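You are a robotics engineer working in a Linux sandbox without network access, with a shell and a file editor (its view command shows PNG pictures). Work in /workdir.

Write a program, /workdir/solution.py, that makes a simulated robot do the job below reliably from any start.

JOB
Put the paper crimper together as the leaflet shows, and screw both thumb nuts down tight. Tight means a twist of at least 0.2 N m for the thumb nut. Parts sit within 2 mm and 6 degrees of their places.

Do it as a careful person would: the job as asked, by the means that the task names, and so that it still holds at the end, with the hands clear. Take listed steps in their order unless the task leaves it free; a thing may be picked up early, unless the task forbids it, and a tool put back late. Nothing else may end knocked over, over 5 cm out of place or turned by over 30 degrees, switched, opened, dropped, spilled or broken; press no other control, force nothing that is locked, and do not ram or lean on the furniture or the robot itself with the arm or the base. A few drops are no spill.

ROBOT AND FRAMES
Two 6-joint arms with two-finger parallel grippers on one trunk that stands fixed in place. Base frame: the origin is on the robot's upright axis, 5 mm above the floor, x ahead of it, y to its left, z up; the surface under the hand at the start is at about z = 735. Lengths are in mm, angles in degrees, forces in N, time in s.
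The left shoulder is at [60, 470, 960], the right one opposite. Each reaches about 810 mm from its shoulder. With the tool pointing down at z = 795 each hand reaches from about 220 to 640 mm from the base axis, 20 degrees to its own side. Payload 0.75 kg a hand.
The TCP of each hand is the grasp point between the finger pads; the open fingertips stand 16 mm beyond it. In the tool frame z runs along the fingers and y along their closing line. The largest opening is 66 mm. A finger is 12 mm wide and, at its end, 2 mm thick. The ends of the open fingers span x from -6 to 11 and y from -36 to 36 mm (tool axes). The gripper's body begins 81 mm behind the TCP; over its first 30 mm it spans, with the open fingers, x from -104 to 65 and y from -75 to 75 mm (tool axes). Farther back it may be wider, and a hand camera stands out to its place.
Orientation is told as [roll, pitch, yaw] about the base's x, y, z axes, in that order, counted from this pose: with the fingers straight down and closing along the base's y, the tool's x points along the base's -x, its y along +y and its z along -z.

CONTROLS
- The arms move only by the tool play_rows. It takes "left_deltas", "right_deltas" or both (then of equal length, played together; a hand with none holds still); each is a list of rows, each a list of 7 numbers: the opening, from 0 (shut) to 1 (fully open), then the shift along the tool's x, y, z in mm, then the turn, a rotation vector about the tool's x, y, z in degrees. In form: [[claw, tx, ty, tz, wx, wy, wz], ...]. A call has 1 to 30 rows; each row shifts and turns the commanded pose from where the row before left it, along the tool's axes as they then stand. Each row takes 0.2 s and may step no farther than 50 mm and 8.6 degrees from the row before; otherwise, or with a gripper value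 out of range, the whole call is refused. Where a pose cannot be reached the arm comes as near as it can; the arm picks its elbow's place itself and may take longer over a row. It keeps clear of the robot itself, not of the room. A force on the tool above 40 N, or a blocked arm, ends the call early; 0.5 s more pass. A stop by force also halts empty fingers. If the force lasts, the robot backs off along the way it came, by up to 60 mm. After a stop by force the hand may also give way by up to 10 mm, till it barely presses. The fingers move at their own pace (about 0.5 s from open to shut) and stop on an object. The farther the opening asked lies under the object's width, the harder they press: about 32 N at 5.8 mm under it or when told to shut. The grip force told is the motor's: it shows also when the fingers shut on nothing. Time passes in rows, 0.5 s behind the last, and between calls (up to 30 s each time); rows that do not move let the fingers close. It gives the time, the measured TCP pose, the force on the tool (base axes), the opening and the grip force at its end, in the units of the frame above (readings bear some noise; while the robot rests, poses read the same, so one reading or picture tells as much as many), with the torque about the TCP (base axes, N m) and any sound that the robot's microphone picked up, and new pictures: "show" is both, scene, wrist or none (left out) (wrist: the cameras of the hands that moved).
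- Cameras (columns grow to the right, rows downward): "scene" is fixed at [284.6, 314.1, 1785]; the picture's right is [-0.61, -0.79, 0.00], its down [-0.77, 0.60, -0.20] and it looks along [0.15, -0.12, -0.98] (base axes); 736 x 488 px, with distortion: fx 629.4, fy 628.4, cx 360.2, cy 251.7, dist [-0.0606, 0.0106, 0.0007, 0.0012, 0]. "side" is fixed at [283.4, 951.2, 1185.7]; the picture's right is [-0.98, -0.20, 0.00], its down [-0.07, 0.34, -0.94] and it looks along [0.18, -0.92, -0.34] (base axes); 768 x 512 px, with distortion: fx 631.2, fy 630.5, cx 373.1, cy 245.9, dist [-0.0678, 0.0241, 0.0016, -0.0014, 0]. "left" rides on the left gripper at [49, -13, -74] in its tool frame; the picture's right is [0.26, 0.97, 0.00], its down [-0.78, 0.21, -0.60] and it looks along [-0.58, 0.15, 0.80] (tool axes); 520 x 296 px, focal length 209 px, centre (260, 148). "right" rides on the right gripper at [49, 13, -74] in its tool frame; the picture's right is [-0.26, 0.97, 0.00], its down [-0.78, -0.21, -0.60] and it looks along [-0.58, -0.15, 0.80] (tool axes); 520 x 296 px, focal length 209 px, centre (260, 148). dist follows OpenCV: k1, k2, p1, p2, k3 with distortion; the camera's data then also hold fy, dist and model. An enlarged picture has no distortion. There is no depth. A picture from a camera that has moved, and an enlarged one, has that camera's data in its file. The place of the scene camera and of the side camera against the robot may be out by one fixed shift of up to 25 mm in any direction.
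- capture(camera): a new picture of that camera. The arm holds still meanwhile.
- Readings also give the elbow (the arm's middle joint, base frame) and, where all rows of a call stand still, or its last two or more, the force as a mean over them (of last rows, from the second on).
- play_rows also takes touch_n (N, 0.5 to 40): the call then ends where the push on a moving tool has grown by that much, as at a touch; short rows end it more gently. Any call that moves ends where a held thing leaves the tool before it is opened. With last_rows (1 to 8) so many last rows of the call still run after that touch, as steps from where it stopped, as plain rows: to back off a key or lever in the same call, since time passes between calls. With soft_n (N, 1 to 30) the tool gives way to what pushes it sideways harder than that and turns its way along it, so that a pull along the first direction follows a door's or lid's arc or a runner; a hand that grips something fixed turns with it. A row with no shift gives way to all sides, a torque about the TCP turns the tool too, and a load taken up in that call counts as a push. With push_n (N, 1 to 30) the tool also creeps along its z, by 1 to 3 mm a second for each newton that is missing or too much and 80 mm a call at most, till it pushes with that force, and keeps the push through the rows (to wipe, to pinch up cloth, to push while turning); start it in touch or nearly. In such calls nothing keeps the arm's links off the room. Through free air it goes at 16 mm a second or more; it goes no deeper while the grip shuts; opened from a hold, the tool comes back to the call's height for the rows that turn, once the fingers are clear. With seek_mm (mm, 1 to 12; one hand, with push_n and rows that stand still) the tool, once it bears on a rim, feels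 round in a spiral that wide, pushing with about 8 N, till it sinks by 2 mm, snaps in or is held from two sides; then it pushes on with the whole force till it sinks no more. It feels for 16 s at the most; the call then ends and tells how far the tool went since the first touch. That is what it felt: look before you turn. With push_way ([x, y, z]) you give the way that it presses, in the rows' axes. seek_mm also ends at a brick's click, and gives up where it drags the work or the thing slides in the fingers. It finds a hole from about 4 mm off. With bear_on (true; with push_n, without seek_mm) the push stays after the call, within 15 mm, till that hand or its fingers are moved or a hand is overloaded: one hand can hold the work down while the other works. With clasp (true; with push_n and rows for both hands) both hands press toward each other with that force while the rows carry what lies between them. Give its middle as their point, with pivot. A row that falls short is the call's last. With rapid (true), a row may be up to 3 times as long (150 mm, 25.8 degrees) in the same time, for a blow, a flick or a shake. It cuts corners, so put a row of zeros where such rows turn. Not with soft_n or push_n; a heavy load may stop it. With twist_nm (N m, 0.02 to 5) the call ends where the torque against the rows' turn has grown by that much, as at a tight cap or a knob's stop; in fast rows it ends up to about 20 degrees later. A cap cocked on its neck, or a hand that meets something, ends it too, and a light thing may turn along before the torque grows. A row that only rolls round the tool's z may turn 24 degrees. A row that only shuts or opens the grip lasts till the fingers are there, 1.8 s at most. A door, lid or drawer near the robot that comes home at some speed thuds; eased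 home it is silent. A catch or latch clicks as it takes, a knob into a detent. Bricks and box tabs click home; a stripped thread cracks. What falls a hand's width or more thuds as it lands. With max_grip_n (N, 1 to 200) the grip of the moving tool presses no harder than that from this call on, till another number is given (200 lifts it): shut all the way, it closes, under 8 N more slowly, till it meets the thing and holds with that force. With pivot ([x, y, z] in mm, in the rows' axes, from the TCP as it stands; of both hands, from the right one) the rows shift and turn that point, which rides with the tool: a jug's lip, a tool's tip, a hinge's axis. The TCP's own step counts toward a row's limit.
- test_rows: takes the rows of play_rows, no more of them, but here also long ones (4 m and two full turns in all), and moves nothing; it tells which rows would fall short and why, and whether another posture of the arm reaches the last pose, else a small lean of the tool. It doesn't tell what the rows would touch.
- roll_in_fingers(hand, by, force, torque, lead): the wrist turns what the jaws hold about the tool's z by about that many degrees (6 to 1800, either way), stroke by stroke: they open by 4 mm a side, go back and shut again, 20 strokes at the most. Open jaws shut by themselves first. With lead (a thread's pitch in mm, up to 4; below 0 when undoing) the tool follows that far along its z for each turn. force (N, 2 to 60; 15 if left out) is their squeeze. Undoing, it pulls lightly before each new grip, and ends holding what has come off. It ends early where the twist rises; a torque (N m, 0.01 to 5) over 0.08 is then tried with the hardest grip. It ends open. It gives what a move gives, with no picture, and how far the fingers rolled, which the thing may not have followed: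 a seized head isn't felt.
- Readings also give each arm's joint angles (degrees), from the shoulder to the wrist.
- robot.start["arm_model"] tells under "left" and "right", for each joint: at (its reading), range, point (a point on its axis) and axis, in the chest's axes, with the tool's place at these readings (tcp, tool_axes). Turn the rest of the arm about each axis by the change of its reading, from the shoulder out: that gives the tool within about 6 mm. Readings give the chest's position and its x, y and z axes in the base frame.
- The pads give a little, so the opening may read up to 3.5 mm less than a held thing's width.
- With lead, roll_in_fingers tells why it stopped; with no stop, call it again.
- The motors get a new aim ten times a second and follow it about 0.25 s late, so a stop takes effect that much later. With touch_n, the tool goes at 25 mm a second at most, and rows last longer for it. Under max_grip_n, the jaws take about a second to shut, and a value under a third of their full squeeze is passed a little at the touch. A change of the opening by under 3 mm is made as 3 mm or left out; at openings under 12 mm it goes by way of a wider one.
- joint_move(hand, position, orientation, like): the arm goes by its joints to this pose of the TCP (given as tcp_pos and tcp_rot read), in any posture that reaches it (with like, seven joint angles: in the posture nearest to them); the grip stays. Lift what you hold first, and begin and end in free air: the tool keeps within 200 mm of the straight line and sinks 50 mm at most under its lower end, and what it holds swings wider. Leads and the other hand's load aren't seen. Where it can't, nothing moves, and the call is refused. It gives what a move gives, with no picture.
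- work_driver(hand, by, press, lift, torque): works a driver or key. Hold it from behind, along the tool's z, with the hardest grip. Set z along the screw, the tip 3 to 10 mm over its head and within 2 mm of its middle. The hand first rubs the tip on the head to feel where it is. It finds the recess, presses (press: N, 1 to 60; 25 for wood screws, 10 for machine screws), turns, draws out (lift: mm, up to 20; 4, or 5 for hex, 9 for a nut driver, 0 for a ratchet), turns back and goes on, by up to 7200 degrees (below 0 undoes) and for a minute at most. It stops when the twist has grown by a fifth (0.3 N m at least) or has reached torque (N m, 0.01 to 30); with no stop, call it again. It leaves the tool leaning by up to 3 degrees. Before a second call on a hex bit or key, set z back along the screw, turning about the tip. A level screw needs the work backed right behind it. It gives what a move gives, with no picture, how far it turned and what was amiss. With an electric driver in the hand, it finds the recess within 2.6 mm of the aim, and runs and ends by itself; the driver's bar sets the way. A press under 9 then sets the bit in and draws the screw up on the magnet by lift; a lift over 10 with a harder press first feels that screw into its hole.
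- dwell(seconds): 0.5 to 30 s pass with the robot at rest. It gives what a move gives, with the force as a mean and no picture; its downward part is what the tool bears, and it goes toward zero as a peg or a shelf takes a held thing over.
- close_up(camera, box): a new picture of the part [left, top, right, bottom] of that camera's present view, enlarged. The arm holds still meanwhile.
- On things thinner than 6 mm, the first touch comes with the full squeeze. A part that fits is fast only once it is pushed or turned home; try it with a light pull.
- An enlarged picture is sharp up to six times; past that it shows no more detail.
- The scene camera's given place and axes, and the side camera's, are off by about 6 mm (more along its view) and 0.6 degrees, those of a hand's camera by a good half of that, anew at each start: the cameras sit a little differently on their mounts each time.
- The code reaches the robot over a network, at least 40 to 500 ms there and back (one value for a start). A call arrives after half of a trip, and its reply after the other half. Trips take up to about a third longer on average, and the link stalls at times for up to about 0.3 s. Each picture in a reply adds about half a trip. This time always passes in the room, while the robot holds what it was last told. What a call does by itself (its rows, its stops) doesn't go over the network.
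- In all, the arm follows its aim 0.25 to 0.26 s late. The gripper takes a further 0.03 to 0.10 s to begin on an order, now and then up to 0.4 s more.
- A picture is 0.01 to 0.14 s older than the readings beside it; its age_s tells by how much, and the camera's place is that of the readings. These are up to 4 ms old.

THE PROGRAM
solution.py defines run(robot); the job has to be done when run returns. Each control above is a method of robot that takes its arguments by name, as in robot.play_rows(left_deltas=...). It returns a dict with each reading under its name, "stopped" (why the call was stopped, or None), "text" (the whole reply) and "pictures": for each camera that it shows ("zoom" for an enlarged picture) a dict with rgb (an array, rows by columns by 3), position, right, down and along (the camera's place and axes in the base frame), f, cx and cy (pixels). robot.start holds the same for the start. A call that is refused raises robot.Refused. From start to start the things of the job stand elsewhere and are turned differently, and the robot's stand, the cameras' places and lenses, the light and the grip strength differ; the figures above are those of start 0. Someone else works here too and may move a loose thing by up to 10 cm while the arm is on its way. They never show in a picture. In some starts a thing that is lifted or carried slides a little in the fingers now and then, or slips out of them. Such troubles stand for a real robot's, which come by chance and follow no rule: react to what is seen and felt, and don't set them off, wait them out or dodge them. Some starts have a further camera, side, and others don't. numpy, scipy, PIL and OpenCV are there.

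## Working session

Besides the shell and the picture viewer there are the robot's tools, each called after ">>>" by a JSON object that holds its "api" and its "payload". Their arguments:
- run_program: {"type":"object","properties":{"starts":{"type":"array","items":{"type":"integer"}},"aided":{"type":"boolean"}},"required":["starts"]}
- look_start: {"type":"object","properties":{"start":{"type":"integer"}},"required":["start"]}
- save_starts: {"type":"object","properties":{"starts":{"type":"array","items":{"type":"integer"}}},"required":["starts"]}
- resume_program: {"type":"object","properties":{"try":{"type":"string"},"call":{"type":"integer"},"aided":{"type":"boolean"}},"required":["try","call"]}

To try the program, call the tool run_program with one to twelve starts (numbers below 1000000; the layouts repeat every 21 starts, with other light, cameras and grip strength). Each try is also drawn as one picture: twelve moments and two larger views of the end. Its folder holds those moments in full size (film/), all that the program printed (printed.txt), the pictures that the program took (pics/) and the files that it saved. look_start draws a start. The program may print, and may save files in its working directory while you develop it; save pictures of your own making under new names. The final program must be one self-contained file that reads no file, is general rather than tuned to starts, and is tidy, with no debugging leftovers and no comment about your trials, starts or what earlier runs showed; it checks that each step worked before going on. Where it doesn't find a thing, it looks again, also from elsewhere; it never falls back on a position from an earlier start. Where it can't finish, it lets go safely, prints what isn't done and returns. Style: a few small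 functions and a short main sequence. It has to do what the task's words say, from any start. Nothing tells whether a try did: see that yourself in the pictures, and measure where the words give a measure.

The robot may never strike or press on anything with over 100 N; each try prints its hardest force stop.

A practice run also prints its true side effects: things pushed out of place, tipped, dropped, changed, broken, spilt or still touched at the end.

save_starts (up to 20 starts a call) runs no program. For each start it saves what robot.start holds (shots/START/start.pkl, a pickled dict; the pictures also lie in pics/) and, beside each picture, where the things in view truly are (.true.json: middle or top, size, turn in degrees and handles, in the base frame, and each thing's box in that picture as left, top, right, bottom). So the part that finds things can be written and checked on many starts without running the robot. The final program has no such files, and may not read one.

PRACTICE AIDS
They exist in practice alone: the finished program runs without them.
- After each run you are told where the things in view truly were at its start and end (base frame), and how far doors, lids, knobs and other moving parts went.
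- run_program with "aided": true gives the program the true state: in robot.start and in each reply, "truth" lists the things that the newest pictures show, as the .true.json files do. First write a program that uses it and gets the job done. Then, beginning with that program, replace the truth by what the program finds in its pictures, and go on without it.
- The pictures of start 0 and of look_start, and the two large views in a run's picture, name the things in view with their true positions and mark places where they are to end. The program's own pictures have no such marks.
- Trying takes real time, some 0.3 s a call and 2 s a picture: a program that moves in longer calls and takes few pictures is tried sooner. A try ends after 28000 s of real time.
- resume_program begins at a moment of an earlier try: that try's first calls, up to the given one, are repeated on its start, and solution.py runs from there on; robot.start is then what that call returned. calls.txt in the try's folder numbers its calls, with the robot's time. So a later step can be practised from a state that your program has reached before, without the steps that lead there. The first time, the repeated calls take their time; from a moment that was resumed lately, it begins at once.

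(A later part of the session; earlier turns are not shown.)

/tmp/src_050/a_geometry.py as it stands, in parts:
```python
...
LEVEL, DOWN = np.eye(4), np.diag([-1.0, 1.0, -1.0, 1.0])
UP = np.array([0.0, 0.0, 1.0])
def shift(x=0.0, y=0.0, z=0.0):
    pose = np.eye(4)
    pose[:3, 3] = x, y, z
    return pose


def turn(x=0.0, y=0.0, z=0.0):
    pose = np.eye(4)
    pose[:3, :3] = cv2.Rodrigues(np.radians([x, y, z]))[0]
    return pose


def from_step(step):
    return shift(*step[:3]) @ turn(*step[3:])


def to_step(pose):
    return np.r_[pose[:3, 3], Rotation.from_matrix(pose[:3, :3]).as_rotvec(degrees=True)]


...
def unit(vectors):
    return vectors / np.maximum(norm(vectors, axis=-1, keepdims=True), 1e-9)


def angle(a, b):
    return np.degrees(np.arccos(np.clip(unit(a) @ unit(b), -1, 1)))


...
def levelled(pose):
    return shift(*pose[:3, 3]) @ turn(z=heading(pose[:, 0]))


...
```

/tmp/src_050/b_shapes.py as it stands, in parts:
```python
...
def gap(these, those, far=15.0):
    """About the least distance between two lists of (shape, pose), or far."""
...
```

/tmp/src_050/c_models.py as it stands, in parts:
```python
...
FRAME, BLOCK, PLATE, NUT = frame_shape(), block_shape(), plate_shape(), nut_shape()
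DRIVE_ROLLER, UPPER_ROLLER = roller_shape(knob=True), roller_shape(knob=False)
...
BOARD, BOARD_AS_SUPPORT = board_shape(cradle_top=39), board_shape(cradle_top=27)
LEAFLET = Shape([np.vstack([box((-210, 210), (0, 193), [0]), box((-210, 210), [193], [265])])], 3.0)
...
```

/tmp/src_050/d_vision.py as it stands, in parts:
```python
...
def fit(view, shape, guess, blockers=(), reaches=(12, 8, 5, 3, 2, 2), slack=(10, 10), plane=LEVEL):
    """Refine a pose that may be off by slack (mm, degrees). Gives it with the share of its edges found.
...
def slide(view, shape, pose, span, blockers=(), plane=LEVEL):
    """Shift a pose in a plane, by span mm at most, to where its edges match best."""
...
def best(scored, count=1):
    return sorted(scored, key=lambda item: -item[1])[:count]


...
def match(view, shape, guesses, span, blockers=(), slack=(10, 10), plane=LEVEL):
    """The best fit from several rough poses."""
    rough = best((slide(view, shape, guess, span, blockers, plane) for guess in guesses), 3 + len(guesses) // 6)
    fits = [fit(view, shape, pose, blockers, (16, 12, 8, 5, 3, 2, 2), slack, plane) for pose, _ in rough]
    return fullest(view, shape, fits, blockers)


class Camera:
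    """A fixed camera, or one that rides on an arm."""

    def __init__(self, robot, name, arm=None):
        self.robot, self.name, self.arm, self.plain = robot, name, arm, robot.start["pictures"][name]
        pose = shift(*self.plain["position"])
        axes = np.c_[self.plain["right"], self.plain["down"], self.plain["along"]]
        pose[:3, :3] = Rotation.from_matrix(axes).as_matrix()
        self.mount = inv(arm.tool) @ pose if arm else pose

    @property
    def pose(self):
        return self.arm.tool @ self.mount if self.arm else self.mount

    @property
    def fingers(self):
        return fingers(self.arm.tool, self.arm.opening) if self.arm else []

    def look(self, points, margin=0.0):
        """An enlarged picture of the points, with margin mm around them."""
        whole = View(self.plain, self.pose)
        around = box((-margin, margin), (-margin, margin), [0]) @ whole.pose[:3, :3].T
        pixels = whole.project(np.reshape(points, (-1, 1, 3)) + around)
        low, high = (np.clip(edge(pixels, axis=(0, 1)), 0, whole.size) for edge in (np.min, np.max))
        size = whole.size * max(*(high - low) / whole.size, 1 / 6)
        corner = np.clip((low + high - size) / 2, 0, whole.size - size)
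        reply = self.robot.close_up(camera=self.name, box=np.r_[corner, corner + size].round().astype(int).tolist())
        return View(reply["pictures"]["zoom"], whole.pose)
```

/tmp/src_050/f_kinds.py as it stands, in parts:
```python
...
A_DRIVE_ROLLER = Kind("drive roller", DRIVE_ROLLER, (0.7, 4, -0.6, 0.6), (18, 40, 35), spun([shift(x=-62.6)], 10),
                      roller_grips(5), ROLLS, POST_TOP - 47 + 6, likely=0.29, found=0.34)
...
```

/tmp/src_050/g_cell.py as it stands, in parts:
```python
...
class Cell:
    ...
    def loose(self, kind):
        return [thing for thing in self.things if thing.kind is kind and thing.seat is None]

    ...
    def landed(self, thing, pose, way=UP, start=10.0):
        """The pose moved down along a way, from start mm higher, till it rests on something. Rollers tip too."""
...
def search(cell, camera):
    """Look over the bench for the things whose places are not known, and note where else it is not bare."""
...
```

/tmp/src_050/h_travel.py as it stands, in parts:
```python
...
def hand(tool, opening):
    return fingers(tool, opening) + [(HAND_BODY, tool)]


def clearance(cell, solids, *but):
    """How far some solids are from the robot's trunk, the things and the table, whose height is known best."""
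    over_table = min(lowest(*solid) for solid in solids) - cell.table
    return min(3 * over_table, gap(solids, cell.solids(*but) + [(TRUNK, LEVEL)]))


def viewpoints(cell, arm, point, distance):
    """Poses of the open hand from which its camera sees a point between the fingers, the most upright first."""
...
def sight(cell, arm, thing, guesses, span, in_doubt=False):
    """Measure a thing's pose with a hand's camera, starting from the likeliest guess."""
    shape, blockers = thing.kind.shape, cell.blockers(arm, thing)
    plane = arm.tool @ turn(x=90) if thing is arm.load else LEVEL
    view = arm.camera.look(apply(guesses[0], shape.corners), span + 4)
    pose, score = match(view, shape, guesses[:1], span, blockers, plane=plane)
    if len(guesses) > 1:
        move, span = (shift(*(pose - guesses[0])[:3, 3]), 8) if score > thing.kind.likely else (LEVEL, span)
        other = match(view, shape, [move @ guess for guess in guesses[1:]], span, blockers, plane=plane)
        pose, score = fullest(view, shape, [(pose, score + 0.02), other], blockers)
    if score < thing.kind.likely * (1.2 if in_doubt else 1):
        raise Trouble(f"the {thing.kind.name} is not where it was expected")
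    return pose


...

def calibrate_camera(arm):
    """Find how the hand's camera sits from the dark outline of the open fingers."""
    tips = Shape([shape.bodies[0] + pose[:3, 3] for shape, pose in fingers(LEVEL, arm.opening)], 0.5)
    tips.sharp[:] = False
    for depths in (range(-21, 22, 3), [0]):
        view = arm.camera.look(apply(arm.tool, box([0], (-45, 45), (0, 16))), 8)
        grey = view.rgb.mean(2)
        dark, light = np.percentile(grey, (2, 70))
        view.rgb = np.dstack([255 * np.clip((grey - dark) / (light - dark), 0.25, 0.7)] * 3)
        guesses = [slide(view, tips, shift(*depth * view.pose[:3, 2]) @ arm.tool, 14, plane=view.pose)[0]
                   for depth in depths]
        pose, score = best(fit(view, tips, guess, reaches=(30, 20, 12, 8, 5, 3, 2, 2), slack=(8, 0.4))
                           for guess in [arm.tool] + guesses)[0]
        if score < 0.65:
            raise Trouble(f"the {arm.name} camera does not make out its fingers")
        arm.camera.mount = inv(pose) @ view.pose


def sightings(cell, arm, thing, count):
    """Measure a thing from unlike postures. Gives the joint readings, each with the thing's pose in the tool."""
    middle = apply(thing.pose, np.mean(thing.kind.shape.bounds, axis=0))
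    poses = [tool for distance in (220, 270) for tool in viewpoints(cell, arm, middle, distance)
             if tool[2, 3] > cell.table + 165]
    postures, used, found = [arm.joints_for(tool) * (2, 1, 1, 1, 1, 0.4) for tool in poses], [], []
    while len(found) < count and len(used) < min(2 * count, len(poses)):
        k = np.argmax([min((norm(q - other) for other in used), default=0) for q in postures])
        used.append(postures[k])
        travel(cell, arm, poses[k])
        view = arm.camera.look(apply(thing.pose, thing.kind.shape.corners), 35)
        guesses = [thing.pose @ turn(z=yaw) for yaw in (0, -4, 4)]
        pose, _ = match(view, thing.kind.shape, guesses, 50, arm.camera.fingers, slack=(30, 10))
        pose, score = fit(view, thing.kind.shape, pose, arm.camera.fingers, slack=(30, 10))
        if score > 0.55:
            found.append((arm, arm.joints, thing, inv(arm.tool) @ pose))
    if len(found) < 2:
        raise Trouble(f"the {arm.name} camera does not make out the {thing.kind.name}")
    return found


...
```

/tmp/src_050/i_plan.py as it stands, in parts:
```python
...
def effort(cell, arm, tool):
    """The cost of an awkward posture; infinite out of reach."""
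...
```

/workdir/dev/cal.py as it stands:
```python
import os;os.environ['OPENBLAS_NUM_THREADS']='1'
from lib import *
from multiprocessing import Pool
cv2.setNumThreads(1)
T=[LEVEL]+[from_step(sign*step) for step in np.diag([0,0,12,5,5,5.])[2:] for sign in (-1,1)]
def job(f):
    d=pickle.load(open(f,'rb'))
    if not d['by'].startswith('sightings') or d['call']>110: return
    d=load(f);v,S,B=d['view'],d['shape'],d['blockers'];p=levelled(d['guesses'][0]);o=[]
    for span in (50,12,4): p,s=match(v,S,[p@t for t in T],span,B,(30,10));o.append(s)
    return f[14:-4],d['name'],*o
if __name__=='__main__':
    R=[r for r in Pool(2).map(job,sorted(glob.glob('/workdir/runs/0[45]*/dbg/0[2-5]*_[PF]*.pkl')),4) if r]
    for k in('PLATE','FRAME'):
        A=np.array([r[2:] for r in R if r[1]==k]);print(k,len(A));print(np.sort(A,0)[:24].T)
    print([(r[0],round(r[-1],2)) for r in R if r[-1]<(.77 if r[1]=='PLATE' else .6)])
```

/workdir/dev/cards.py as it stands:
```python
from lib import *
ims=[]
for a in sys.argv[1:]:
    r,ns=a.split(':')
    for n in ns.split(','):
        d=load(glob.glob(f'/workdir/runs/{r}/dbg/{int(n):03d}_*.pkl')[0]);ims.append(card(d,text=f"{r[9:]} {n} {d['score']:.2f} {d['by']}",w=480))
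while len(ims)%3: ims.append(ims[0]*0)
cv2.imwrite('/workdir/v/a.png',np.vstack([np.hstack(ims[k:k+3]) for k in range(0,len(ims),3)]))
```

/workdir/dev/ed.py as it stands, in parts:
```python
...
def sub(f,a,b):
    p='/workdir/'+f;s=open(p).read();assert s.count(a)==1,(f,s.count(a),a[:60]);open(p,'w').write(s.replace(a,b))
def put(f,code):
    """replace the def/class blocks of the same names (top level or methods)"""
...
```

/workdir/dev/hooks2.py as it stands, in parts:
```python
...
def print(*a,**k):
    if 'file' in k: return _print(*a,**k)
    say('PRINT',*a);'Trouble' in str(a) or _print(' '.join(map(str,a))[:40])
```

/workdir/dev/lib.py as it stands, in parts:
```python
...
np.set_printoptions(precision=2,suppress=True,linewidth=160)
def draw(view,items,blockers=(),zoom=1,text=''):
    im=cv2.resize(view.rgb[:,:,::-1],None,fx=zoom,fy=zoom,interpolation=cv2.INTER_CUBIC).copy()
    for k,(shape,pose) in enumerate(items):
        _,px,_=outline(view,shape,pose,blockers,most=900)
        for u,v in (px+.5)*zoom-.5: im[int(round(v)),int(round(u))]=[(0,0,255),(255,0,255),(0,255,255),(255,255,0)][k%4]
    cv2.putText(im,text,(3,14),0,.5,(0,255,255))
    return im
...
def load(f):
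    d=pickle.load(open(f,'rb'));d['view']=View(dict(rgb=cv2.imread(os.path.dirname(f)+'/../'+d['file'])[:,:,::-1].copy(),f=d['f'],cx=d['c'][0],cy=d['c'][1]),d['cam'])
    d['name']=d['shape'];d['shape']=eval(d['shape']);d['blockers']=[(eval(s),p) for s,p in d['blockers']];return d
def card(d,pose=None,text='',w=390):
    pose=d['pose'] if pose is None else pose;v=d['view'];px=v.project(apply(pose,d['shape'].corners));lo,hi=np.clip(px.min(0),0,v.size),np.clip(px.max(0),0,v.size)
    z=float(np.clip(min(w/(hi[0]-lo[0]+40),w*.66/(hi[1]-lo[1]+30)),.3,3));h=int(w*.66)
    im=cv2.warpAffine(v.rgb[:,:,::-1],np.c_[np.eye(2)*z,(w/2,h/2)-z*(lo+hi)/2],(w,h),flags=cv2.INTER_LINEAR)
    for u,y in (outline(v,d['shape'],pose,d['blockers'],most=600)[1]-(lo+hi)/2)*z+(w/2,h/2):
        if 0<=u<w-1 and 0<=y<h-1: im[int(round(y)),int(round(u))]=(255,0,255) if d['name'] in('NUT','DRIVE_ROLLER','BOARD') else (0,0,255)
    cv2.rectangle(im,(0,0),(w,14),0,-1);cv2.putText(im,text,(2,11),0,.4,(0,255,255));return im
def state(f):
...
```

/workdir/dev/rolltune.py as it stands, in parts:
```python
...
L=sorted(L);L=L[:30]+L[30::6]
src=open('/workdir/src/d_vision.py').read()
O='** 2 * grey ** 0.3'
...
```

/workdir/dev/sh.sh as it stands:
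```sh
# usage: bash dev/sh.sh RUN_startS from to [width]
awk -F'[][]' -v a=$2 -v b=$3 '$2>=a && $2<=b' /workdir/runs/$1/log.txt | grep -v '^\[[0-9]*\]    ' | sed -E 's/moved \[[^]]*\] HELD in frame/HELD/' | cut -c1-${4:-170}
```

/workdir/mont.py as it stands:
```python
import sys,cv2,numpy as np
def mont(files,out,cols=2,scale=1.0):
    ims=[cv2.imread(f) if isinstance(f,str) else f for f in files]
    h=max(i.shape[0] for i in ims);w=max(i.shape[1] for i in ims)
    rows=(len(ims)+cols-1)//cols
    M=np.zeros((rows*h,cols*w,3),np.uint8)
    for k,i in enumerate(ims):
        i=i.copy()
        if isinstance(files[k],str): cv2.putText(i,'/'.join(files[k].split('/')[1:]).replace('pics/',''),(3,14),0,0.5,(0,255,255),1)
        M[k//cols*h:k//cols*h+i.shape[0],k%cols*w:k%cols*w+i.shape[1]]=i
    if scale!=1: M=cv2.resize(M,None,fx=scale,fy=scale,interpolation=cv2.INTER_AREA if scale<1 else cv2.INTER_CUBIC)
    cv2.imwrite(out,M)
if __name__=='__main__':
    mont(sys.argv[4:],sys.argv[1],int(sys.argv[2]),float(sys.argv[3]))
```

```bash
cd /workdir; bash dev/sh.sh 050_start323 1890 1945 | cut -c1-150; grep "DRAG" runs/050_start323/log.txt | head -4; echo; bash dev/sh.sh 050_start325 235 313 | cut -c1-150;  awk -F'[][]' '$2>=270 && $2<=287' runs/050_start325/log.txt | grep '^\[[0-9]*\]    ' | cut -c1-110; echo; bash dev/sh.sh 050_start317 795 840 | cut -c1-250
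```

```text
[1900] STROKE 3 21 22 21 19 11 8 14 15 34 28 20 25 22 15 16 13 grip 23.9
[1904]   screw_down nut d773 0.87 moved [-0.4  0.2 -0.  -0.1  0.1 -1.1] in frame [-40.7 -18.7 115. ] yaw -138.2 tilt 1.0
[1904] PRINT A thumb nut is down, with 0.28 N m at the wrist.
[1904] STEP tidy_up  t 2925.3
[1904] DRAG parts board [26.  10.1] t 2925.3
[1908]   examine board d775 0.78 moved [-1.3  0.6 -1.   0.2  0.1  0.3] 
[1917] PRINT Trouble: the fingers missed the parts board
[1917] RECOVER  t 2950.8
[1928] search scene 2.8s
[1928] DRAG parts board [26.  10.1] t 2960.9
[1931]   examine board d782 0.78 moved [-1.7  0.8 -1.2  0.2  0.2  0.3] 
[1943] PRINT Trouble: the fingers missed the parts board
[1943] RECOVER  t 2994.1
[779] DRAG frame [-63.6  63.6] t 983.1
[828] DRAG parts board [-43.5 -11.6] t 1073.4
[1904] DRAG parts board [26.  10.1] t 2925.3
[1928] DRAG parts board [26.  10.1] t 2960.9

[239] search scene 25.7s
[239] SCRAMBLED
[239] STEP fit_part drive roller t 419.6
[242]   examine roller d118 0.57 moved [-0.1 -1.2 -0.  -0.   0.   0.3] 
[242] PICK drive roller: [605.2  91.  763.6] yaw -88.2 tilt 0.0 | left lean 29 w 30 cost 9 final False t 464.1
[246]   take_hold roller d119 0.59 moved [-0.3  0.1  0.  -0.   0.   0.1] 
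[249]   take_hold roller d120 0.60 moved [ 0.2 -0.2  0.   0.   0.  -0.3] 
[256] SET_DOWN [320.   20.  752.8] yaw -30.0 tilt 15.0 t 496.1
[257] play_rows STOP stopped in row 11 (left hand): the held thing left the tool; the commanded pose is now the measured one | left joints allow a tur
[257] PRINT Trouble: the left arm stopped: stopped in row 11 (left hand): the held thing left the tool; the commanded pose is now the measured one
[257] RECOVER  t 499.5
[287] search scene 23.0s
[287] PRINT Trouble: the drive roller is out of reach
[287] RECOVER  t 508.0
[312] search scene 21.6s
[312] PRINT Trouble: the drive roller is out of reach
[312] RECOVER  t 508.0
[287]    leaflet: [678.1 242.8 732. ] yaw -87.5 tilt 0.0
[287]    frame: [549.2 264.  731.3] yaw -99.6 tilt 0.0
[287]    parts board: [545.2  20.5 732. ] yaw -87.9 tilt 0.0
[287]    drive roller: [680.7 147.4 748.9] yaw -88.1 tilt 4.0
[287]    upper roller: [537.4  89.8 763.6] yaw -88.0 tilt 0.0
[287]    top plate: [469.1  82.8 756. ] yaw -87.9 tilt 0.0
[287]    thumb nut: [ 435.4 -276.5  740.2] yaw -179.6 tilt 179.3
[287]    thumb nut: [ 561.5 -327.2  740. ] yaw 0.7 tilt 0.0
[287]    bearing block: [ 388.1 -325.7  740. ] yaw 113.2 tilt 0.0
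[287]    bearing block: [457.6 -25.6 748. ] yaw 83.7 tilt 0.0

[795]   screw_down nut d303 0.85 moved [ 0.1  0.2  0.2 -0.2 -0.7 -0.9] in frame [ 42.4  14.5 115.7] yaw -125.5 tilt 0.4
[795] PRINT A thumb nut is down, with 0.40 N m at the wrist.
[795] STEP fasten  t 1301.5
[799]   examine nut d305 0.76 moved [-4.7  0.8  2.9 -0.2  0.1 -0.4] 
[799] PICK thumb nut: [ 424.2 -147.2  740.6] yaw -179.9 tilt 179.3 | right lean 35 w 26 cost 34 final False t 1309.3
[804]   take_hold nut d306 0.55 moved [ 1.6  4.3  6.3 -3.2  2.4  0.9] 
[807]   take_hold nut d307 0.55 moved [-1.2 -1.  -0.9 -1.9  2.4 -0.1] 
[811] play_rows STOP stopped in row 8 (right hand): the force on the tool passed its limit at 40 N (the readings are from after the stop); the commanded pose is now the m
[811] PRINT Trouble: the right arm stopped: stopped in row 8 (right hand): the force on the tool passed its limit at 40 N (the readings are from after the stop); the comm
[811] RECOVER  t 1348.6
[822] search scene 3.5s
[825]   examine nut d314 0.75 moved [-4.8  1.   2.7 -0.5  0.1 -0.7] 
[825] PICK thumb nut: [ 424.4 -147.   740.5] yaw -179.4 tilt 179.4 | right lean 35 w 26 cost 34 final False t 1369.5
[830]   take_hold nut d315 0.54 moved [ 0.9  3.9  6.7 -3.3  2.7  1.2] 
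[833]   take_hold nut d316 0.54 moved [ 0.1 -0.6 -1.3 -0.2  0.9 -0.4] 
[837] play_rows STOP stopped in row 8 (right hand): the force on the tool passed its limit at 40 N (the readings are from after the stop); the commanded pose is now the m
[837] PRINT Trouble: the right arm stopped: stopped in row 8 (right hand): the force on the tool passed its limit at 40 N (the readings are from after the stop); the comm
[837] RECOVER  t 1409.0
```

```bash
cd /workdir/dev; cat > e.py <<'E'
from ed import *
sub('src/h_travel.py','''        guesses = [thing.pose @ turn(z=yaw) for yaw in (0, -4, 4)]
        pose, _ = match(view, thing.kind.shape, guesses, 50, arm.camera.fingers, slack=(30, 10))
        pose, score = fit(view, thing.kind.shape, pose, arm.camera.fingers, slack=(30, 10))
        if score > 0.55:
''','''        pose, _ = match(view, thing.kind.shape, levelled(thing.pose) @ NUDGES, 50, arm.camera.fingers, (30, 10))
        pose, score = match(view, thing.kind.shape, pose @ NUDGES, 12, arm.camera.fingers, (30, 10))
        if score > 0.6:
''')
sub('src/h_travel.py','''def calibrate_camera(arm):''','''NUDGES = np.array([LEVEL] + [from_step(sign * step) for step in np.diag([0, 0, 12, 5, 5, 5])[2:] for sign in (-1, 1)])


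def calibrate_camera(arm):''')
E
python e.py; python cards.py 050_start317:304,305,306,307,314,315 050_start323:775,782; cd ..; python - <<'E'
import cv2,numpy as np,glob
a=cv2.imread('v/a.png');b=cv2.imread('runs/050_start325/film.png')[600:,:640];a[-316:,-480:]=cv2.resize(b[20:270,130:510],(480,316));cv2.imwrite('v/a.png',a)
E
```

```text
(no output)
```

View /workdir/v/a.png

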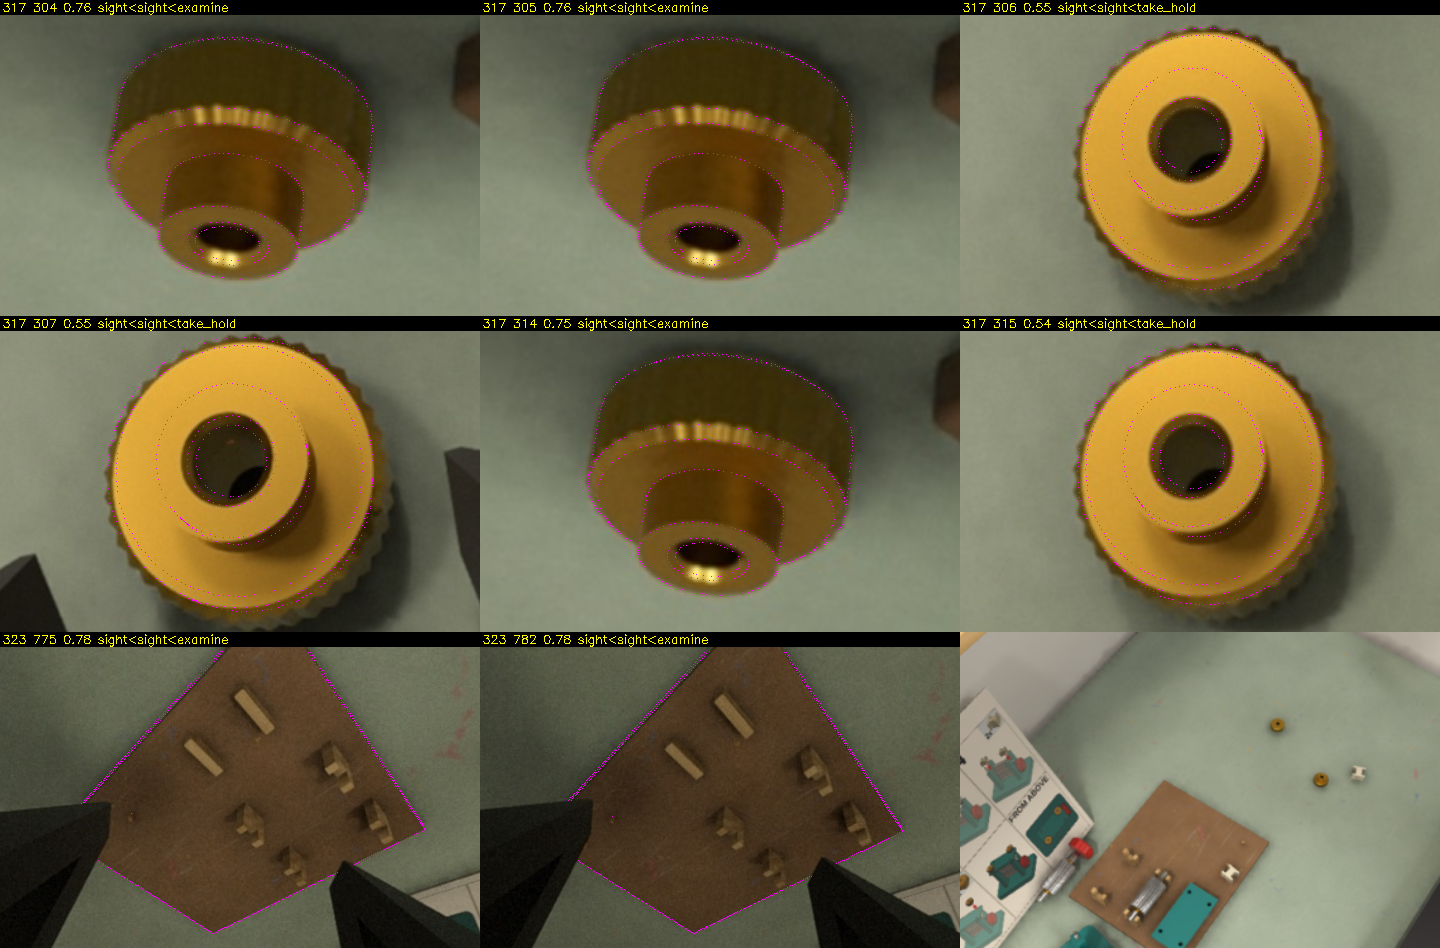

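```bash
cd /workdir/dev; cat > q.py <<'E'
from lib import *
F=['/workdir/runs/050_start317/dbg/%d_NUT.pkl'%n for n in (306,307,315)]
for f in sorted(glob.glob('/workdir/runs/0[345]*/dbg/*_NUT.pkl')):
    d=pickle.load(open(f,'rb'))
    if d['by'].endswith('take_hold') and d['span']==10 and (angle(d['pose'][:3,2],UP)>150 or abs((d['pose']-d['guesses'][0])[2,3])>2.5): print(f[14:-8].replace('_start','_').replace('/dbg/',':'),'%.2f dz %.1f view %.0f tilt %.0f'%(d['score'],(d['pose']-d['guesses'][0])[2,3],angle((d['cam']-d['pose'])[:3,3],UP),angle(d['pose'][:3,2],UP)),end=' | ')
print()
ims=[]
for f in F:
    d=load(f);v=d['view'];way=unit((d['cam']-d['pose'])[:3,3]);o=[]
    for k in (0,2,4,6,8,10):
        p,s=fit(v,NUT,shift(*k*way)@d['pose'],d['blockers'],(3,2,2,2));o.append('%d:%.2f/%.1f'%(k,s,(p-d['pose'])[2,3]))
        if k==6: ims.append(card(d,p,w=480))
    print(*o)
cv2.imwrite('/workdir/v/a.png',np.hstack(ims))
E
python q.py
```

```text
032_112:237 0.79 dz 0.4 view 11 tilt 179 | 032_112:243 0.79 dz 0.4 view 17 tilt 179 | 034_128:231 0.70 dz 1.1 view 25 tilt 155 | 035_128:008 0.76 dz -0.4 view 22 tilt 180 | 043_1032:184 0.84 dz -0.4 view 70 tilt 180 | 043_1032:201 0.83 dz -1.9 view 70 tilt 180 | 043_1032:273 0.77 dz -1.1 view 22 tilt 179 | 044_300:177 0.79 dz -3.5 view 44 tilt 53 | 044_300:240 0.80 dz -4.0 view 37 tilt 1 | 044_302:305 0.71 dz -2.6 view 13 tilt 2 | 044_308:288 0.82 dz -2.9 view 37 tilt 1 | 045_309:423 0.78 dz -0.6 view 18 tilt 180 | 045_309:444 0.76 dz -0.0 view 23 tilt 180 | 045_310:379 0.76 dz 0.5 view 21 tilt 179 | 045_312:294 0.69 dz -1.3 view 22 tilt 179 | 045_312:353 0.77 dz -1.3 view 19 tilt 179 | 045_315:300 0.76 dz 0.4 view 17 tilt 180 | 045_315:354 0.75 dz -0.3 view 23 tilt 180 | 045_320:230 0.72 dz -1.3 view 20 tilt 180 | 045_321:076 0.84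 dz -3.3 view 37 tilt 1 | 045_321:300 0.73 dz -0.8 view 17 tilt 180 | 049_316:012 0.81 dz 0.6 view 23 tilt 180 | 050_317:306 0.55 dz -6.2 view 18 tilt 175 | 050_317:315 0.54 dz -6.6 view 18 tilt 175 | 050_317:324 0.55 dz -6.5 view 19 tilt 175 | 050_317:333 0.54 dz -6.2 view 18 tilt 175 | 050_317:342 0.58 dz -0.6 view 18 tilt 177 | 050_318:286 0.86 dz 0.2 view 72 tilt 180 | 050_322:322 0.77 dz -0.7 view 16 tilt 180 | 050_323:403 0.65 dz -9.3 view 12 tilt 7 | 050_323:409 0.86 dz -4.3 view 15 tilt 2 | 050_323:666 0.79 dz -7.9 view 24 tilt 2 | 050_323:672 0.67 dz -2.7 view 35 tilt 48 | 050_323:720 0.85 dz -4.8 view 6 tilt 48 | 050_323:726 0.87 dz -9.9 view 42 tilt 48 | 050_327:154 0.72 dz 0.3 view 31 tilt 180 | 050_327:492 0.70 dz -0.8 view 16 tilt 180 | 
0:0.58/-0.2 2:0.59/-0.2 4:0.59/-0.2 6:0.54/6.1 8:0.64/7.9 10:0.72/8.2
0:0.58/-0.1 2:0.57/-0.0 4:0.58/5.6 6:0.79/7.0 8:0.65/7.6 10:0.65/7.7
0:0.57/-0.5 2:0.57/-0.4 4:0.57/0.2 6:0.55/6.2 8:0.58/7.3 10:0.75/8.3
```

View /workdir/v/a.png

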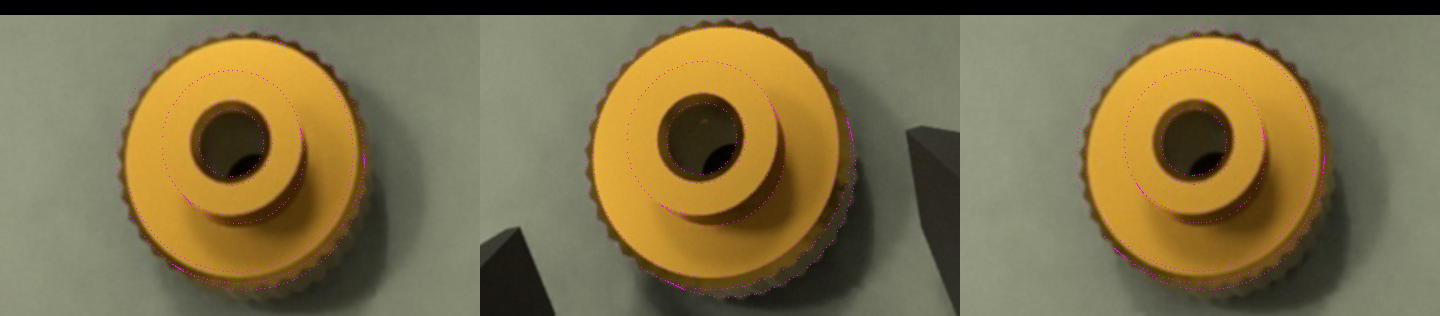

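```bash
cd /workdir/dev; cat > pol.py <<'E'
import os;os.environ['OPENBLAS_NUM_THREADS']='1'
from lib import *
from multiprocessing import Pool
from collections import Counter
cv2.setNumThreads(1)
def nudged(view,pose):
    way=(view.pose-pose)[:3,3]
    return [shift(*share*way)@pose for share in (0,-.04,.04,.08)]+[pose@turn(*sign*axis) for axis in np.eye(3) for sign in (-5,5)]
def job(f):
    d=pickle.load(open(f,'rb'))
    if not d['by'].startswith('sight<') or not .35<d['score']<.68 or 'ROLLER' in d['shape'] or len(d['guesses'])>1: return
    d=load(f);v,S,B=d['view'],d['shape'],d['blockers'];t=time.time()
    p,s=best(fit(v,S,slide(v,S,g,2,B)[0],B,(6,4,3,2,2)) for g in nudged(v,d['pose']))[0]
    q,r=match(v,S,nudged(v,d['pose']),2,B)
    return f,d['name'],d['by'].split('<')[-1],d['score'],s,p,to_step(inv(d['pose'])@p),time.time()-t,r
if __name__=='__main__':
    R=[r for r in Pool(2).map(job,sorted(glob.glob('/workdir/runs/0[45]*/dbg/*.pkl')),16) if r];pickle.dump(R,open('/tmp/pol.pkl','wb'))
    print(Counter(r[1:3] for r in R),np.mean([r[7] for r in R]))
    for r in R:
        if max(r[4],r[8])>r[3]+.05: print(r[0][14:-4].replace('_start','_').replace('/dbg/',':'),r[2],'%.2f %.2f (%.2f)'%(r[3],r[4],r[8]),r[6].round(1))
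E
time python pol.py
```

```text
Counter({('BLOCK', 'check_hold'): 22, ('NUT', 'take_hold'): 11, ('BLOCK', 'take_hold'): 9, ('NUT', 'examine'): 8, ('BLOCK', 'examine'): 6, ('PLATE', 'check_hold'): 4, ('FRAME', 'sight_frame'): 4, ('NUT', 'check_seat'): 1, ('CLOSED_FRAME', 'examine'): 1, ('NUT', 'check_hold'): 1, ('CLOSED_FRAME', 'sight_frame'): 1, ('BOARD', 'examine'): 1}) 0.48830019218334253
043_1011:197_PLATE check_hold 0.67 0.85 (0.89) [ 0.9  1.3 -2.3 -0.1 -2.2 -1.4]
043_1011:199_PLATE check_hold 0.66 0.85 (0.86) [ 0.9  1.7 -2.7 -0.6 -2.6 -1.6]
043_214:275_PLATE check_hold 0.67 0.87 (0.90) [ 2.2  1.6 -2.8 -0.4 -1.8 -1.1]
044_147:164_BLOCK check_hold 0.65 0.75 (0.75) [ 0.3 -0.4  0.7 -0.1  0.  -0.7]
044_302:188_BLOCK check_hold 0.55 0.70 (0.70) [ 0.8 -0.9 -1.2  0.5 -3.8  0.5]
044_302:200_BLOCK take_hold 0.66 0.76 (0.73) [ 0.   0.  -0.1 -0.1  0.9  0. ]
044_302:262_NUT check_seat 0.51 0.79 (0.78) [ 1.   1.7  3.3 -1.8  1.9  0.7]
044_303:157_BLOCK check_hold 0.62 0.87 (0.87) [ 0.1 -0.7 -0.  -2.7 -0.1 -7. ]
044_307:201_BLOCK check_hold 0.60 0.67 (0.60) [ 0.5 -1.2 -0.8 -0.2 -1.1  0.8]
045_312:289_PLATE check_hold 0.65 0.81 (0.69) [ 0.7  1.  -1.5 -0.4 -1.3 -0.8]
045_313:199_BLOCK examine 0.42 0.84 (0.84) [ -0.1  -2.7   0.5 -17.1  -0.3  -7.1]
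045_315:084_BLOCK examine 0.35 0.40 (0.43) [-2.9  1.9  1.3  1.9  1.1  5.7]
050_317:198_BLOCK examine 0.58 0.87 (0.87) [-1.5  1.6  3.7 -2.   9.9 -0.2]
050_317:306_NUT take_hold 0.55 0.73 (0.59) [-0.8 -2.6 -8.4  2.3 -1.4 -0.3]
050_317:307_NUT take_hold 0.55 0.81 (0.59) [-0.8 -1.9 -7.4  4.2 -4.1 -0.3]
050_317:315_NUT take_hold 0.54 0.74 (0.58) [-0.7 -2.6 -8.6  2.6 -1.8 -0.7]
050_317:316_NUT take_hold 0.54 0.80 (0.59) [-1.1 -2.2 -7.5  2.8 -3.1 -0.4]
050_317:324_NUT take_hold 0.55 0.73 (0.57) [-0.8 -2.7 -8.4  2.7 -1.  -0.4]
050_317:325_NUT take_hold 0.55 0.79 (0.58) [-0.8 -1.9 -7.6  4.8 -3.9  0.4]
050_317:333_NUT take_hold 0.54 0.75 (0.58) [-0.8 -2.6 -8.4  2.3 -1.8 -0.2]
050_317:334_NUT take_hold 0.53 0.81 (0.57) [-1.1 -2.  -7.5  3.5 -2.4  0.7]
050_317:342_NUT take_hold 0.58 0.74 (0.60) [-0.4 -0.5 -2.5 -1.3 -2.3  4.8]
050_323:403_NUT take_hold 0.65 0.78 (0.78) [ 0.2 -0.1 -3.  -1.6 -2.2 -0.8]
050_323:413_BLOCK examine 0.46 0.74 (0.74) [ 5.1  4.   7.4  2.2 -1.8 -2.3]
050_323:670_NUT examine 0.47 0.54 (0.54) [-0.8  0.4  0.2 -0.6  7.  -0.1]
050_325:083_BLOCK check_hold 0.61 0.81 (0.65) [-0.3 -1.1  1.6 -7.8  1.2 -0.7]
050_330:096_BLOCK examine 0.43 0.51 (0.56) [-0.   0.2 -0.1  5.2 -0.   1.1]
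050_331:166_BOARD examine 0.65 0.75 (0.65) [ 2.5  4.5 -2.4 -0.4 -0.4 -0.1]
real	0m20.547s
user	0m35.391s
sys	0m1.328s
```

```bash
cd /workdir/dev; cat > e.py <<'E'
from ed import *
sub('src/h_travel.py','''NUDGES = np.array([LEVEL] + [from_step(sign * step) for step in np.diag([0, 0, 12, 5, 5, 5])[2:] for sign in (-1, 1)])


''','')
sub('src/h_travel.py','''        pose, _ = match(view, thing.kind.shape, levelled(thing.pose) @ NUDGES, 50, arm.camera.fingers, (30, 10))
        pose, score = match(view, thing.kind.shape, pose @ NUDGES, 12, arm.camera.fingers, (30, 10))
''','''        pose = levelled(thing.pose)
        for span in (50, 12):
            pose, score = match(view, thing.kind.shape, nudged(view, pose), span, arm.camera.fingers, (30, 10))
''')
sub('src/d_vision.py','''class Camera:''','''def nudged(view, pose):
    """The pose, and the same a little nearer, farther and turned."""
    return ([shift(*share * (view.pose - pose)[:3, 3]) @ pose for share in (0, -0.04, 0.04, 0.08)]
            + [pose @ turn(*by * axis) for axis, by in product(np.eye(3), (-5, 5))])


def refit(view, shape, pose, score, blockers):
    """Edges that run close together can trap a fit, so try again from round about it."""
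    guesses = [slide(view, shape, guess, 2, blockers)[0] for guess in nudged(view, pose)]
    return best([(pose, score + 0.03)] + [fit(view, shape, guess, blockers, (6, 4, 3, 2, 2)) for guess in guesses])[0]


class Camera:''')
sub('src/h_travel.py','''    if score < thing.kind.likely *''','''    if thing.kind.likely < score < 0.78 and not shape.shiny:
        pose, score = refit(view, shape, pose, score, blockers)
    if score < thing.kind.likely *''')
E
python e.py; sed -i 's/\[p@t for t in T\]/nudged(v,p)/; s/(50,12,4)/(50,12)/' cal.py; python cal.py; sed -i 's/not .35<d\[.score.\]<.68/not .68<d["score"]<.78/' pol.py; timeout 330 python pol.py
```

```text
PLATE 370
[[0.67 0.71 0.73 0.75 0.75 0.75 0.76 0.77 0.78 0.79 0.79 0.79 0.79 0.79 0.79 0.79 0.8  0.8  0.8  0.8  0.8  0.81 0.81 0.81]
 [0.71 0.73 0.75 0.75 0.75 0.76 0.77 0.78 0.78 0.79 0.79 0.79 0.79 0.79 0.79 0.8  0.8  0.8  0.8  0.8  0.8  0.81 0.81 0.81]]
FRAME 183
[[0.33 0.35 0.54 0.67 0.68 0.68 0.68 0.68 0.69 0.69 0.69 0.69 0.69 0.69 0.7  0.7  0.7  0.7  0.7  0.71 0.71 0.71 0.71 0.71]
 [0.67 0.68 0.68 0.68 0.69 0.69 0.69 0.69 0.69 0.69 0.7  0.7  0.7  0.7  0.7  0.7  0.7  0.7  0.71 0.71 0.71 0.72 0.72 0.72]]
[('043_start1019/dbg/035_PLATE', np.float64(0.73)), ('043_start163/dbg/037_PLATE', np.float64(0.71)), ('045_start317/dbg/036_PLATE', np.float64(0.75)), ('045_start319/dbg/029_PLATE', np.float64(0.75)), ('050_start317/dbg/036_PLATE', np.float64(0.75)), ('050_start327/dbg/039_PLATE', np.float64(0.76))]
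Counter({('BLOCK', 'check_hold'): 321, ('NUT', 'examine'): 182, ('NUT', 'take_hold'): 145, ('FRAME', 'sight_frame'): 101, ('BLOCK', 'take_hold'): 68, ('CLOSED_FRAME', 'sight_frame'): 42, ('NUT', 'check_hold'): 39, ('BLOCK', 'check_seat'): 20, ('BOARD', 'examine'): 20, ('CLOSED_FRAME', 'examine'): 20, ('BLOCK', 'examine'): 19, ('PLATE', 'check_hold'): 13, ('FRAME', 'examine'): 9, ('NUT', 'check_seat'): 3, ('FRAME', 'take_hold'): 2}) 0.6315014813525743
043_1011:195_PLATE check_hold 0.72 0.90 (0.90) [ 0.1  1.1 -1.6 -0.8 -1.6 -1. ]
043_1019:174_BLOCK check_hold 0.73 0.80 (0.77) [-0.1  0.3  0.4 -0.3 -0.7 -0.1]
043_1025:081_BOARD examine 0.77 0.92 (0.77) [-0.   1.9 -0.4 -0.7 -0.2 -0. ]
043_1025:230_PLATE check_hold 0.77 0.89 (0.76) [ 0.3  0.4 -0.8  0.2 -0.9 -0.5]
043_1025:232_PLATE check_hold 0.77 0.91 (0.91) [ 0.3  0.6 -1.  -0.3 -1.  -0.6]
043_1045:112_BOARD examine 0.77 0.86 (0.77) [ 2.7  1.1 -1.4  0.3  0.1  0. ]
043_147:164_BLOCK check_hold 0.70 0.75 (0.70) [ 0.2 -0.3  0.5  0.1  0.8 -0.5]
043_214:271_PLATE check_hold 0.76 0.90 (0.75) [ 0.8  1.  -1.6 -0.5 -1.3 -0.7]
043_214:273_PLATE check_hold 0.70 0.86 (0.90) [ 2.   1.4 -2.5 -0.4 -1.6 -1. ]
044_1041:195_BLOCK check_seat 0.76 0.82 (0.81) [ 0.4 -0.6  0.8 -0.4 -2.2 -0.5]
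044_300:168_PLATE check_hold 0.77 0.92 (0.92) [ 0.5  1.2 -1.6 -0.5 -1.5 -1. ]
044_300:170_PLATE check_hold 0.74 0.90 (0.90) [ 0.5  1.5 -2.  -0.9 -1.9 -1.2]
044_300:172_PLATE check_hold 0.70 0.91 (0.91) [ 0.8  1.8 -2.4 -1.  -2.2 -1.5]
044_303:217_FRAME sight_frame 0.73 0.78 (0.78) [ 0.2  0.2  1.2 -0.6 -0.6  1.1]
044_304:188_BLOCK check_hold 0.72 0.84 (0.72) [ 0.2 -0.2  0.4  0.8  0.3 -1. ]
044_305:156_BLOCK take_hold 0.73 0.83 (0.77) [-0.1  0.1  0.3 -0.1  0.6 -0.3]
044_306:236_PLATE check_hold 0.74 0.86 (0.89) [ 1.4  0.8 -1.6  0.6 -1.4 -0.9]
044_307:100_BOARD examine 0.75 0.86 (0.86) [ 0.   2.   0.1 -0.9 -0.1 -0.1]
045_310:197_BOARD examine 0.72 0.76 (0.82) [ 4.   5.4 -4.1 -0.3 -0.8 -0.2]
045_311:130_BOARD examine 0.78 0.93 (0.78) [-0.   1.9 -0.5 -0.7 -0.3 -0. ]
045_311:163_BOARD examine 0.77 0.93 (0.77) [ 0.   1.8 -0.3 -0.7 -0.2 -0. ]
045_312:287_PLATE check_hold 0.72 0.84 (0.75) [ 0.4  0.7 -1.1 -0.3 -1.1 -0.7]
045_313:125_NUT check_hold 0.72 0.79 (0.77) [-0.8 -0.   1.6 -0.6  4.8  0.2]
045_313:237_PLATE check_hold 0.76 0.88 (0.75) [ 0.2  1.  -2.1 -0.7 -2.3 -1.1]
045_316:160_BOARD examine 0.74 0.80 (0.74) [ 2.8  1.1 -1.3  0.1  0.1 -0.1]
045_320:084_BLOCK take_hold 0.76 0.85 (0.85) [ 0.7  0.2  1.3 -0.1 -4.7  0.1]
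045_321:238_BLOCK check_seat 0.72 0.81 (0.76) [ 0.6 -0.8  1.3 -2.  -4.1  0. ]
050_322:299_BLOCK check_hold 0.76 0.82 (0.75) [-0.2  0.3  0.5 -0.2 -0.6 -0.4]
050_323:510_BOARD examine 0.78 0.83 (0.77) [ 0.9  2.9 -5.6 -0.4 -2.2 -0.2]
050_323:774_BOARD examine 0.76 0.86 (0.77) [ 0.2  1.4 -0.8 -0.3 -0.3 -0.2]
050_323:781_BOARD examine 0.76 0.85 (0.77) [ 0.4  1.6 -1.2 -0.2 -0.4 -0.2]
050_323:787_BOARD examine 0.76 0.85 (0.77) [ 0.5  1.6 -1.3 -0.2 -0.4 -0.2]
050_323:794_BOARD examine 0.76 0.86 (0.76) [ 0.3  1.6 -1.2 -0.2 -0.3 -0.2]
050_323:801_BOARD examine 0.76 0.85 (0.76) [ 0.5  1.6 -1.3 -0.2 -0.3 -0.3]
050_323:807_BOARD examine 0.77 0.86 (0.78) [-0.5  1.2 -0.4 -0.4 -0.4 -0.3]
050_323:813_BOARD examine 0.75 0.84 (0.77) [ 0.8  1.5 -1.3 -0.1 -0.3 -0.2]
050_323:820_BOARD examine 0.75 0.84 (0.76) [ 0.5  1.6 -1.3 -0.2 -0.4 -0.3]
050_324:238_BLOCK take_hold 0.75 0.75 (0.84) [ 0.1  0.  -0.  -0.1 -0.   0.2]
050_324:239_BLOCK take_hold 0.74 0.79 (0.79) [ 0.2 -0.2 -0.1  0.6  0.8 -1.3]
050_324:265_BLOCK check_hold 0.75 0.81 (0.81) [ 0.  -0.1  0.1 -1.1 -0.3 -0.4]
050_326:259_BLOCK check_seat 0.77 0.86 (0.86) [-0.5  0.7  0.9  1.7  3.1 -0.1]
050_327:435_PLATE check_hold 0.69 0.90 (0.69) [ 0.6  1.9 -3.5 -1.1 -3.5 -1.7]
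050_327:437_PLATE check_hold 0.68 0.89 (0.69) [ 0.9  1.9 -3.6 -1.1 -3.4 -1.7]
050_330:166_BOARD examine 0.75 0.87 (0.75) [ 0.4  1.5 -0.9 -0.3 -0.3 -0.2]
050_330:387_BOARD examine 0.75 0.89 (0.75) [ 1.4  1.6 -1.3 -0.2 -0.   0. ]
050_331:298_BLOCK check_hold 0.70 0.79 (0.78) [ 0.3  0.4  0.   0.1 -0.1  1.7]
050_331:434_BOARD examine 0.77 0.93 (0.76) [-0.1  1.8 -0.  -0.8 -0.2 -0. ]
```

```bash
cd /workdir/dev; cat > e.py <<'E'
from ed import *
put('src/d_vision.py','''
def refit(view, shape, pose, score, blockers):
    """Edges that run close together can trap a fit, so try again from round about it."""
    other = best(fit(view, shape, slide(view, shape, guess, 2, blockers)[0], blockers, (6, 4, 3, 2, 2))
                 for guess in nudged(view, pose))[0]
    return other if other[1] > score + 0.03 else (pose, score)
''')
sub('src/h_travel.py','score < 0.78 and','score < 0.8 and')
E
python e.py; cd ..; python - <<'E'
import glob,re
n=0
for f in sorted(glob.glob('/workdir/runs/0[2-5]*/log.txt')):
    L=open(f).read().split('\n');n+=1
    for i,l in enumerate(L):
        if 'STOP' in l and 'held thing left' in l:
            p=[x for x in L[:i] if 'PICK ' in x or 'DRAG' in x]
            if not p or 'DRAG' in p[-1]: continue
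            m=re.search(r'PICK ([a-z ]*): (\[[^]]*\])',p[-1]);name=m.group(1)
            if 'roller' not in name and 'plate' not in name: continue
            a=[x for x in L[i:i+16] if '   '+name in x]
            print(f[14:-8],name[:5],m.group(2),'->',re.sub(r'.*: ','',a[0])[:50] if a else None)
print(n)
E
```

```text
023_start1 top p [320.8 -41.3 747.8] -> [319.  -37.1 749. ] yaw -118.8 tilt 0.0 err [ 7.  
023_start1 top p [320.4 -37.4 747.8] -> [581.2 185.1 749. ] yaw -93.2 tilt 0.0 err [  56.2
023_start13 top p [320.4 -11.  748.1] -> [326.  -16.8 749. ] yaw -118.8 tilt 0.0 err [-0.  
023_start13 top p [327.7 -16.6 747.8] -> [327.8 -17.5 749. ] yaw -118.0 tilt 0.0 err [-0.2 
024_start1 top p [ 444.8 -145.5  767.8] -> [318.7 -40.7 749. ] yaw -120.6 tilt 0.0
024_start1 top p [ 444.8 -145.5  767.8] -> MISSING
025_start1 drive [321.5  -8.1 762. ] -> None
025_start14 drive [321.5  -8.5 761.6] -> [343.6 -15.5 761.6] yaw -116.1 tilt 4.0 err [-1.  
025_start14 top p [410.4 -69.9 769.7] -> [404.  -60.8 768.7] yaw -79.1 tilt 0.0 err [-1.   
026_start19 drive [582.5 102.8 773. ] -> [579.6  96.9 774.7] yaw -87.7 tilt 0.0 err [-4.   
026_start19 drive [581.4 100.1 774.7] -> [585.2 107.  773.6] yaw -80.3 tilt 0.0 err [ -0.1 
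026_start19 top p [447.7  92.2 765.5] -> [446.   91.6 765.8] yaw -87.3 tilt 0.0 err [-4.   
027_start101 upper [537.1  58.6 774.3] -> [544.   56.4 774.9] yaw -95.5 tilt 0.0 err [-2.   
027_start101 upper [543.6  56.7 774.9] -> [545.6  55.4 774.6] yaw -95.9 tilt 0.0 err [-1.4  
032_start116 top p [412.1 -33.6 766.3] -> [411.8 -32.5 765.4] yaw -86.5 tilt 0.0 err [-9.2  
034_start127 upper [297.5  19.8 758.8] -> [298.3  17.6 758.8] yaw -88.2 tilt 0.0 err [ 7.3  
034_start128 drive [581.6  89.8 778.7] -> [581.3  85.  778.7] yaw -87.0 tilt 0.0 err [-0.2  
034_start135 drive [344.7 260.9 746.6] -> [335.9 319.8 746.6] yaw -86.6 tilt 4.0 err [ 1.5  
043_start156 drive [346.9 261.5 750.3] -> [355.3 263.5 750.3] yaw -91.5 tilt 4.0
043_start214 upper [549.1  74.2 766.9] -> [555.8  72.9 767.2] yaw -82.4 tilt 0.0
044_start300 top p [430.7  45.6 763.6] -> [428.8  47.5 764.9] yaw -90.0 tilt 0.0
044_start304 upper [539.7  90.4 771.2] -> [574.5  96.7 761.6] yaw -82.8 tilt 0.0
044_start306 top p [455.3  30.9 757.9] -> [455.1  30.4 757.4] yaw -82.8 tilt 0.0
045_start312 top p [467.   23.  765.2] -> [462.2  27.6 766.1] yaw -78.5 tilt 0.0
050_start317 upper [518.   87.3 764. ] -> [563.9  88.  758.2] yaw -85.3 tilt 8.0
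050_start322 drive [318.4  50.1 757.6] -> [314.5  54.1 757.6] yaw -59.7 tilt 4.0
050_start325 drive [605.2  91.  763.6] -> [680.7 147.4 748.9] yaw -88.1 tilt 4.0
050_start327 drive [317.9  51.9 754. ] -> [338.7  72.4 754. ] yaw -50.1 tilt 4.0
050_start331 drive [319.4  17.4 760.4] -> [301.   22.8 760.4] yaw -35.8 tilt 4.0
131
```

```bash
cd /workdir/dev; cat > q.py <<'E'
from lib import *
c=state('050_start325/state_239');part=c.loose(A_DRIVE_ROLLER)[0]
for f in sorted(glob.glob('/workdir/runs/050_start325/dbg/1[2-4]*_DRIVE*.pkl')): d=load(f);print(f[-22:],d['score'],d['pose'][:3,3])
part.pose=c.landed(part,shift(680.7,147.4,749)@turn(z=-88.1))
print('leaflet',c.leaflet.pose[:3,3],gap([(DRIVE_ROLLER,part.pose)],[(LEAFLET,c.leaflet.pose)]),gap([(DRIVE_ROLLER,part.pose)],[(BOARD,c.board.pose)],40))
for D in (170,200,230,270,330): print(D,[len(list(viewpoints(c,a,part.pose[:3,3],D))) for a in c.arms])
R=[]
for g in A_DRIVE_ROLLER.grips:
    t=part.pose@inv(g.hold);e=effort(c,c.left,t)
    if e<99: R.append((round(e),round(gap(hand(t,41),[(LEAFLET,c.leaflet.pose)]),1),round(clearance(c,hand(t,41),part,c.leaflet),1),t[:3,2].round(1)))
print(len(R),sorted(R,key=lambda r:-min(r[1:3]))[:4])
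cv2.imwrite('../v/a.png',np.hstack([d['view'].rgb[:,:,::-1],draw(d['view'],[(DRIVE_ROLLER,d['pose']),(LEAFLET,c.leaflet.pose),(BOARD,c.board.pose)])]))
E
python q.py
```

```text
g/120_DRIVE_ROLLER.pkl 0.6007661057670063 [605.18  91.18 763.65]
g/125_DRIVE_ROLLER.pkl 0.3180200546284557 [675.17 146.93 750.64]
g/126_DRIVE_ROLLER.pkl 0.4756127274928533 [680.66 147.35 748.91]
leaflet [686.75 244.25 734.16] 2.55203993838938 8.807644553893404
170 [0, 0]
200 [7, 0]
230 [20, 0]
270 [30, 9]
330 [46, 21]
38 [(8, np.float64(0.3), np.float64(-2.0), array([ 0.5, -0.4, -0.8])), (8, np.float64(0.3), np.float64(-2.9), array([ 0.5, -0.3, -0.8])), (8, np.float64(0.5), np.float64(-4.5), array([ 0.5, -0.5, -0.7])), (8, np.float64(0.4), np.float64(-4.6), array([ 0.5, -0.5, -0.8]))]
```

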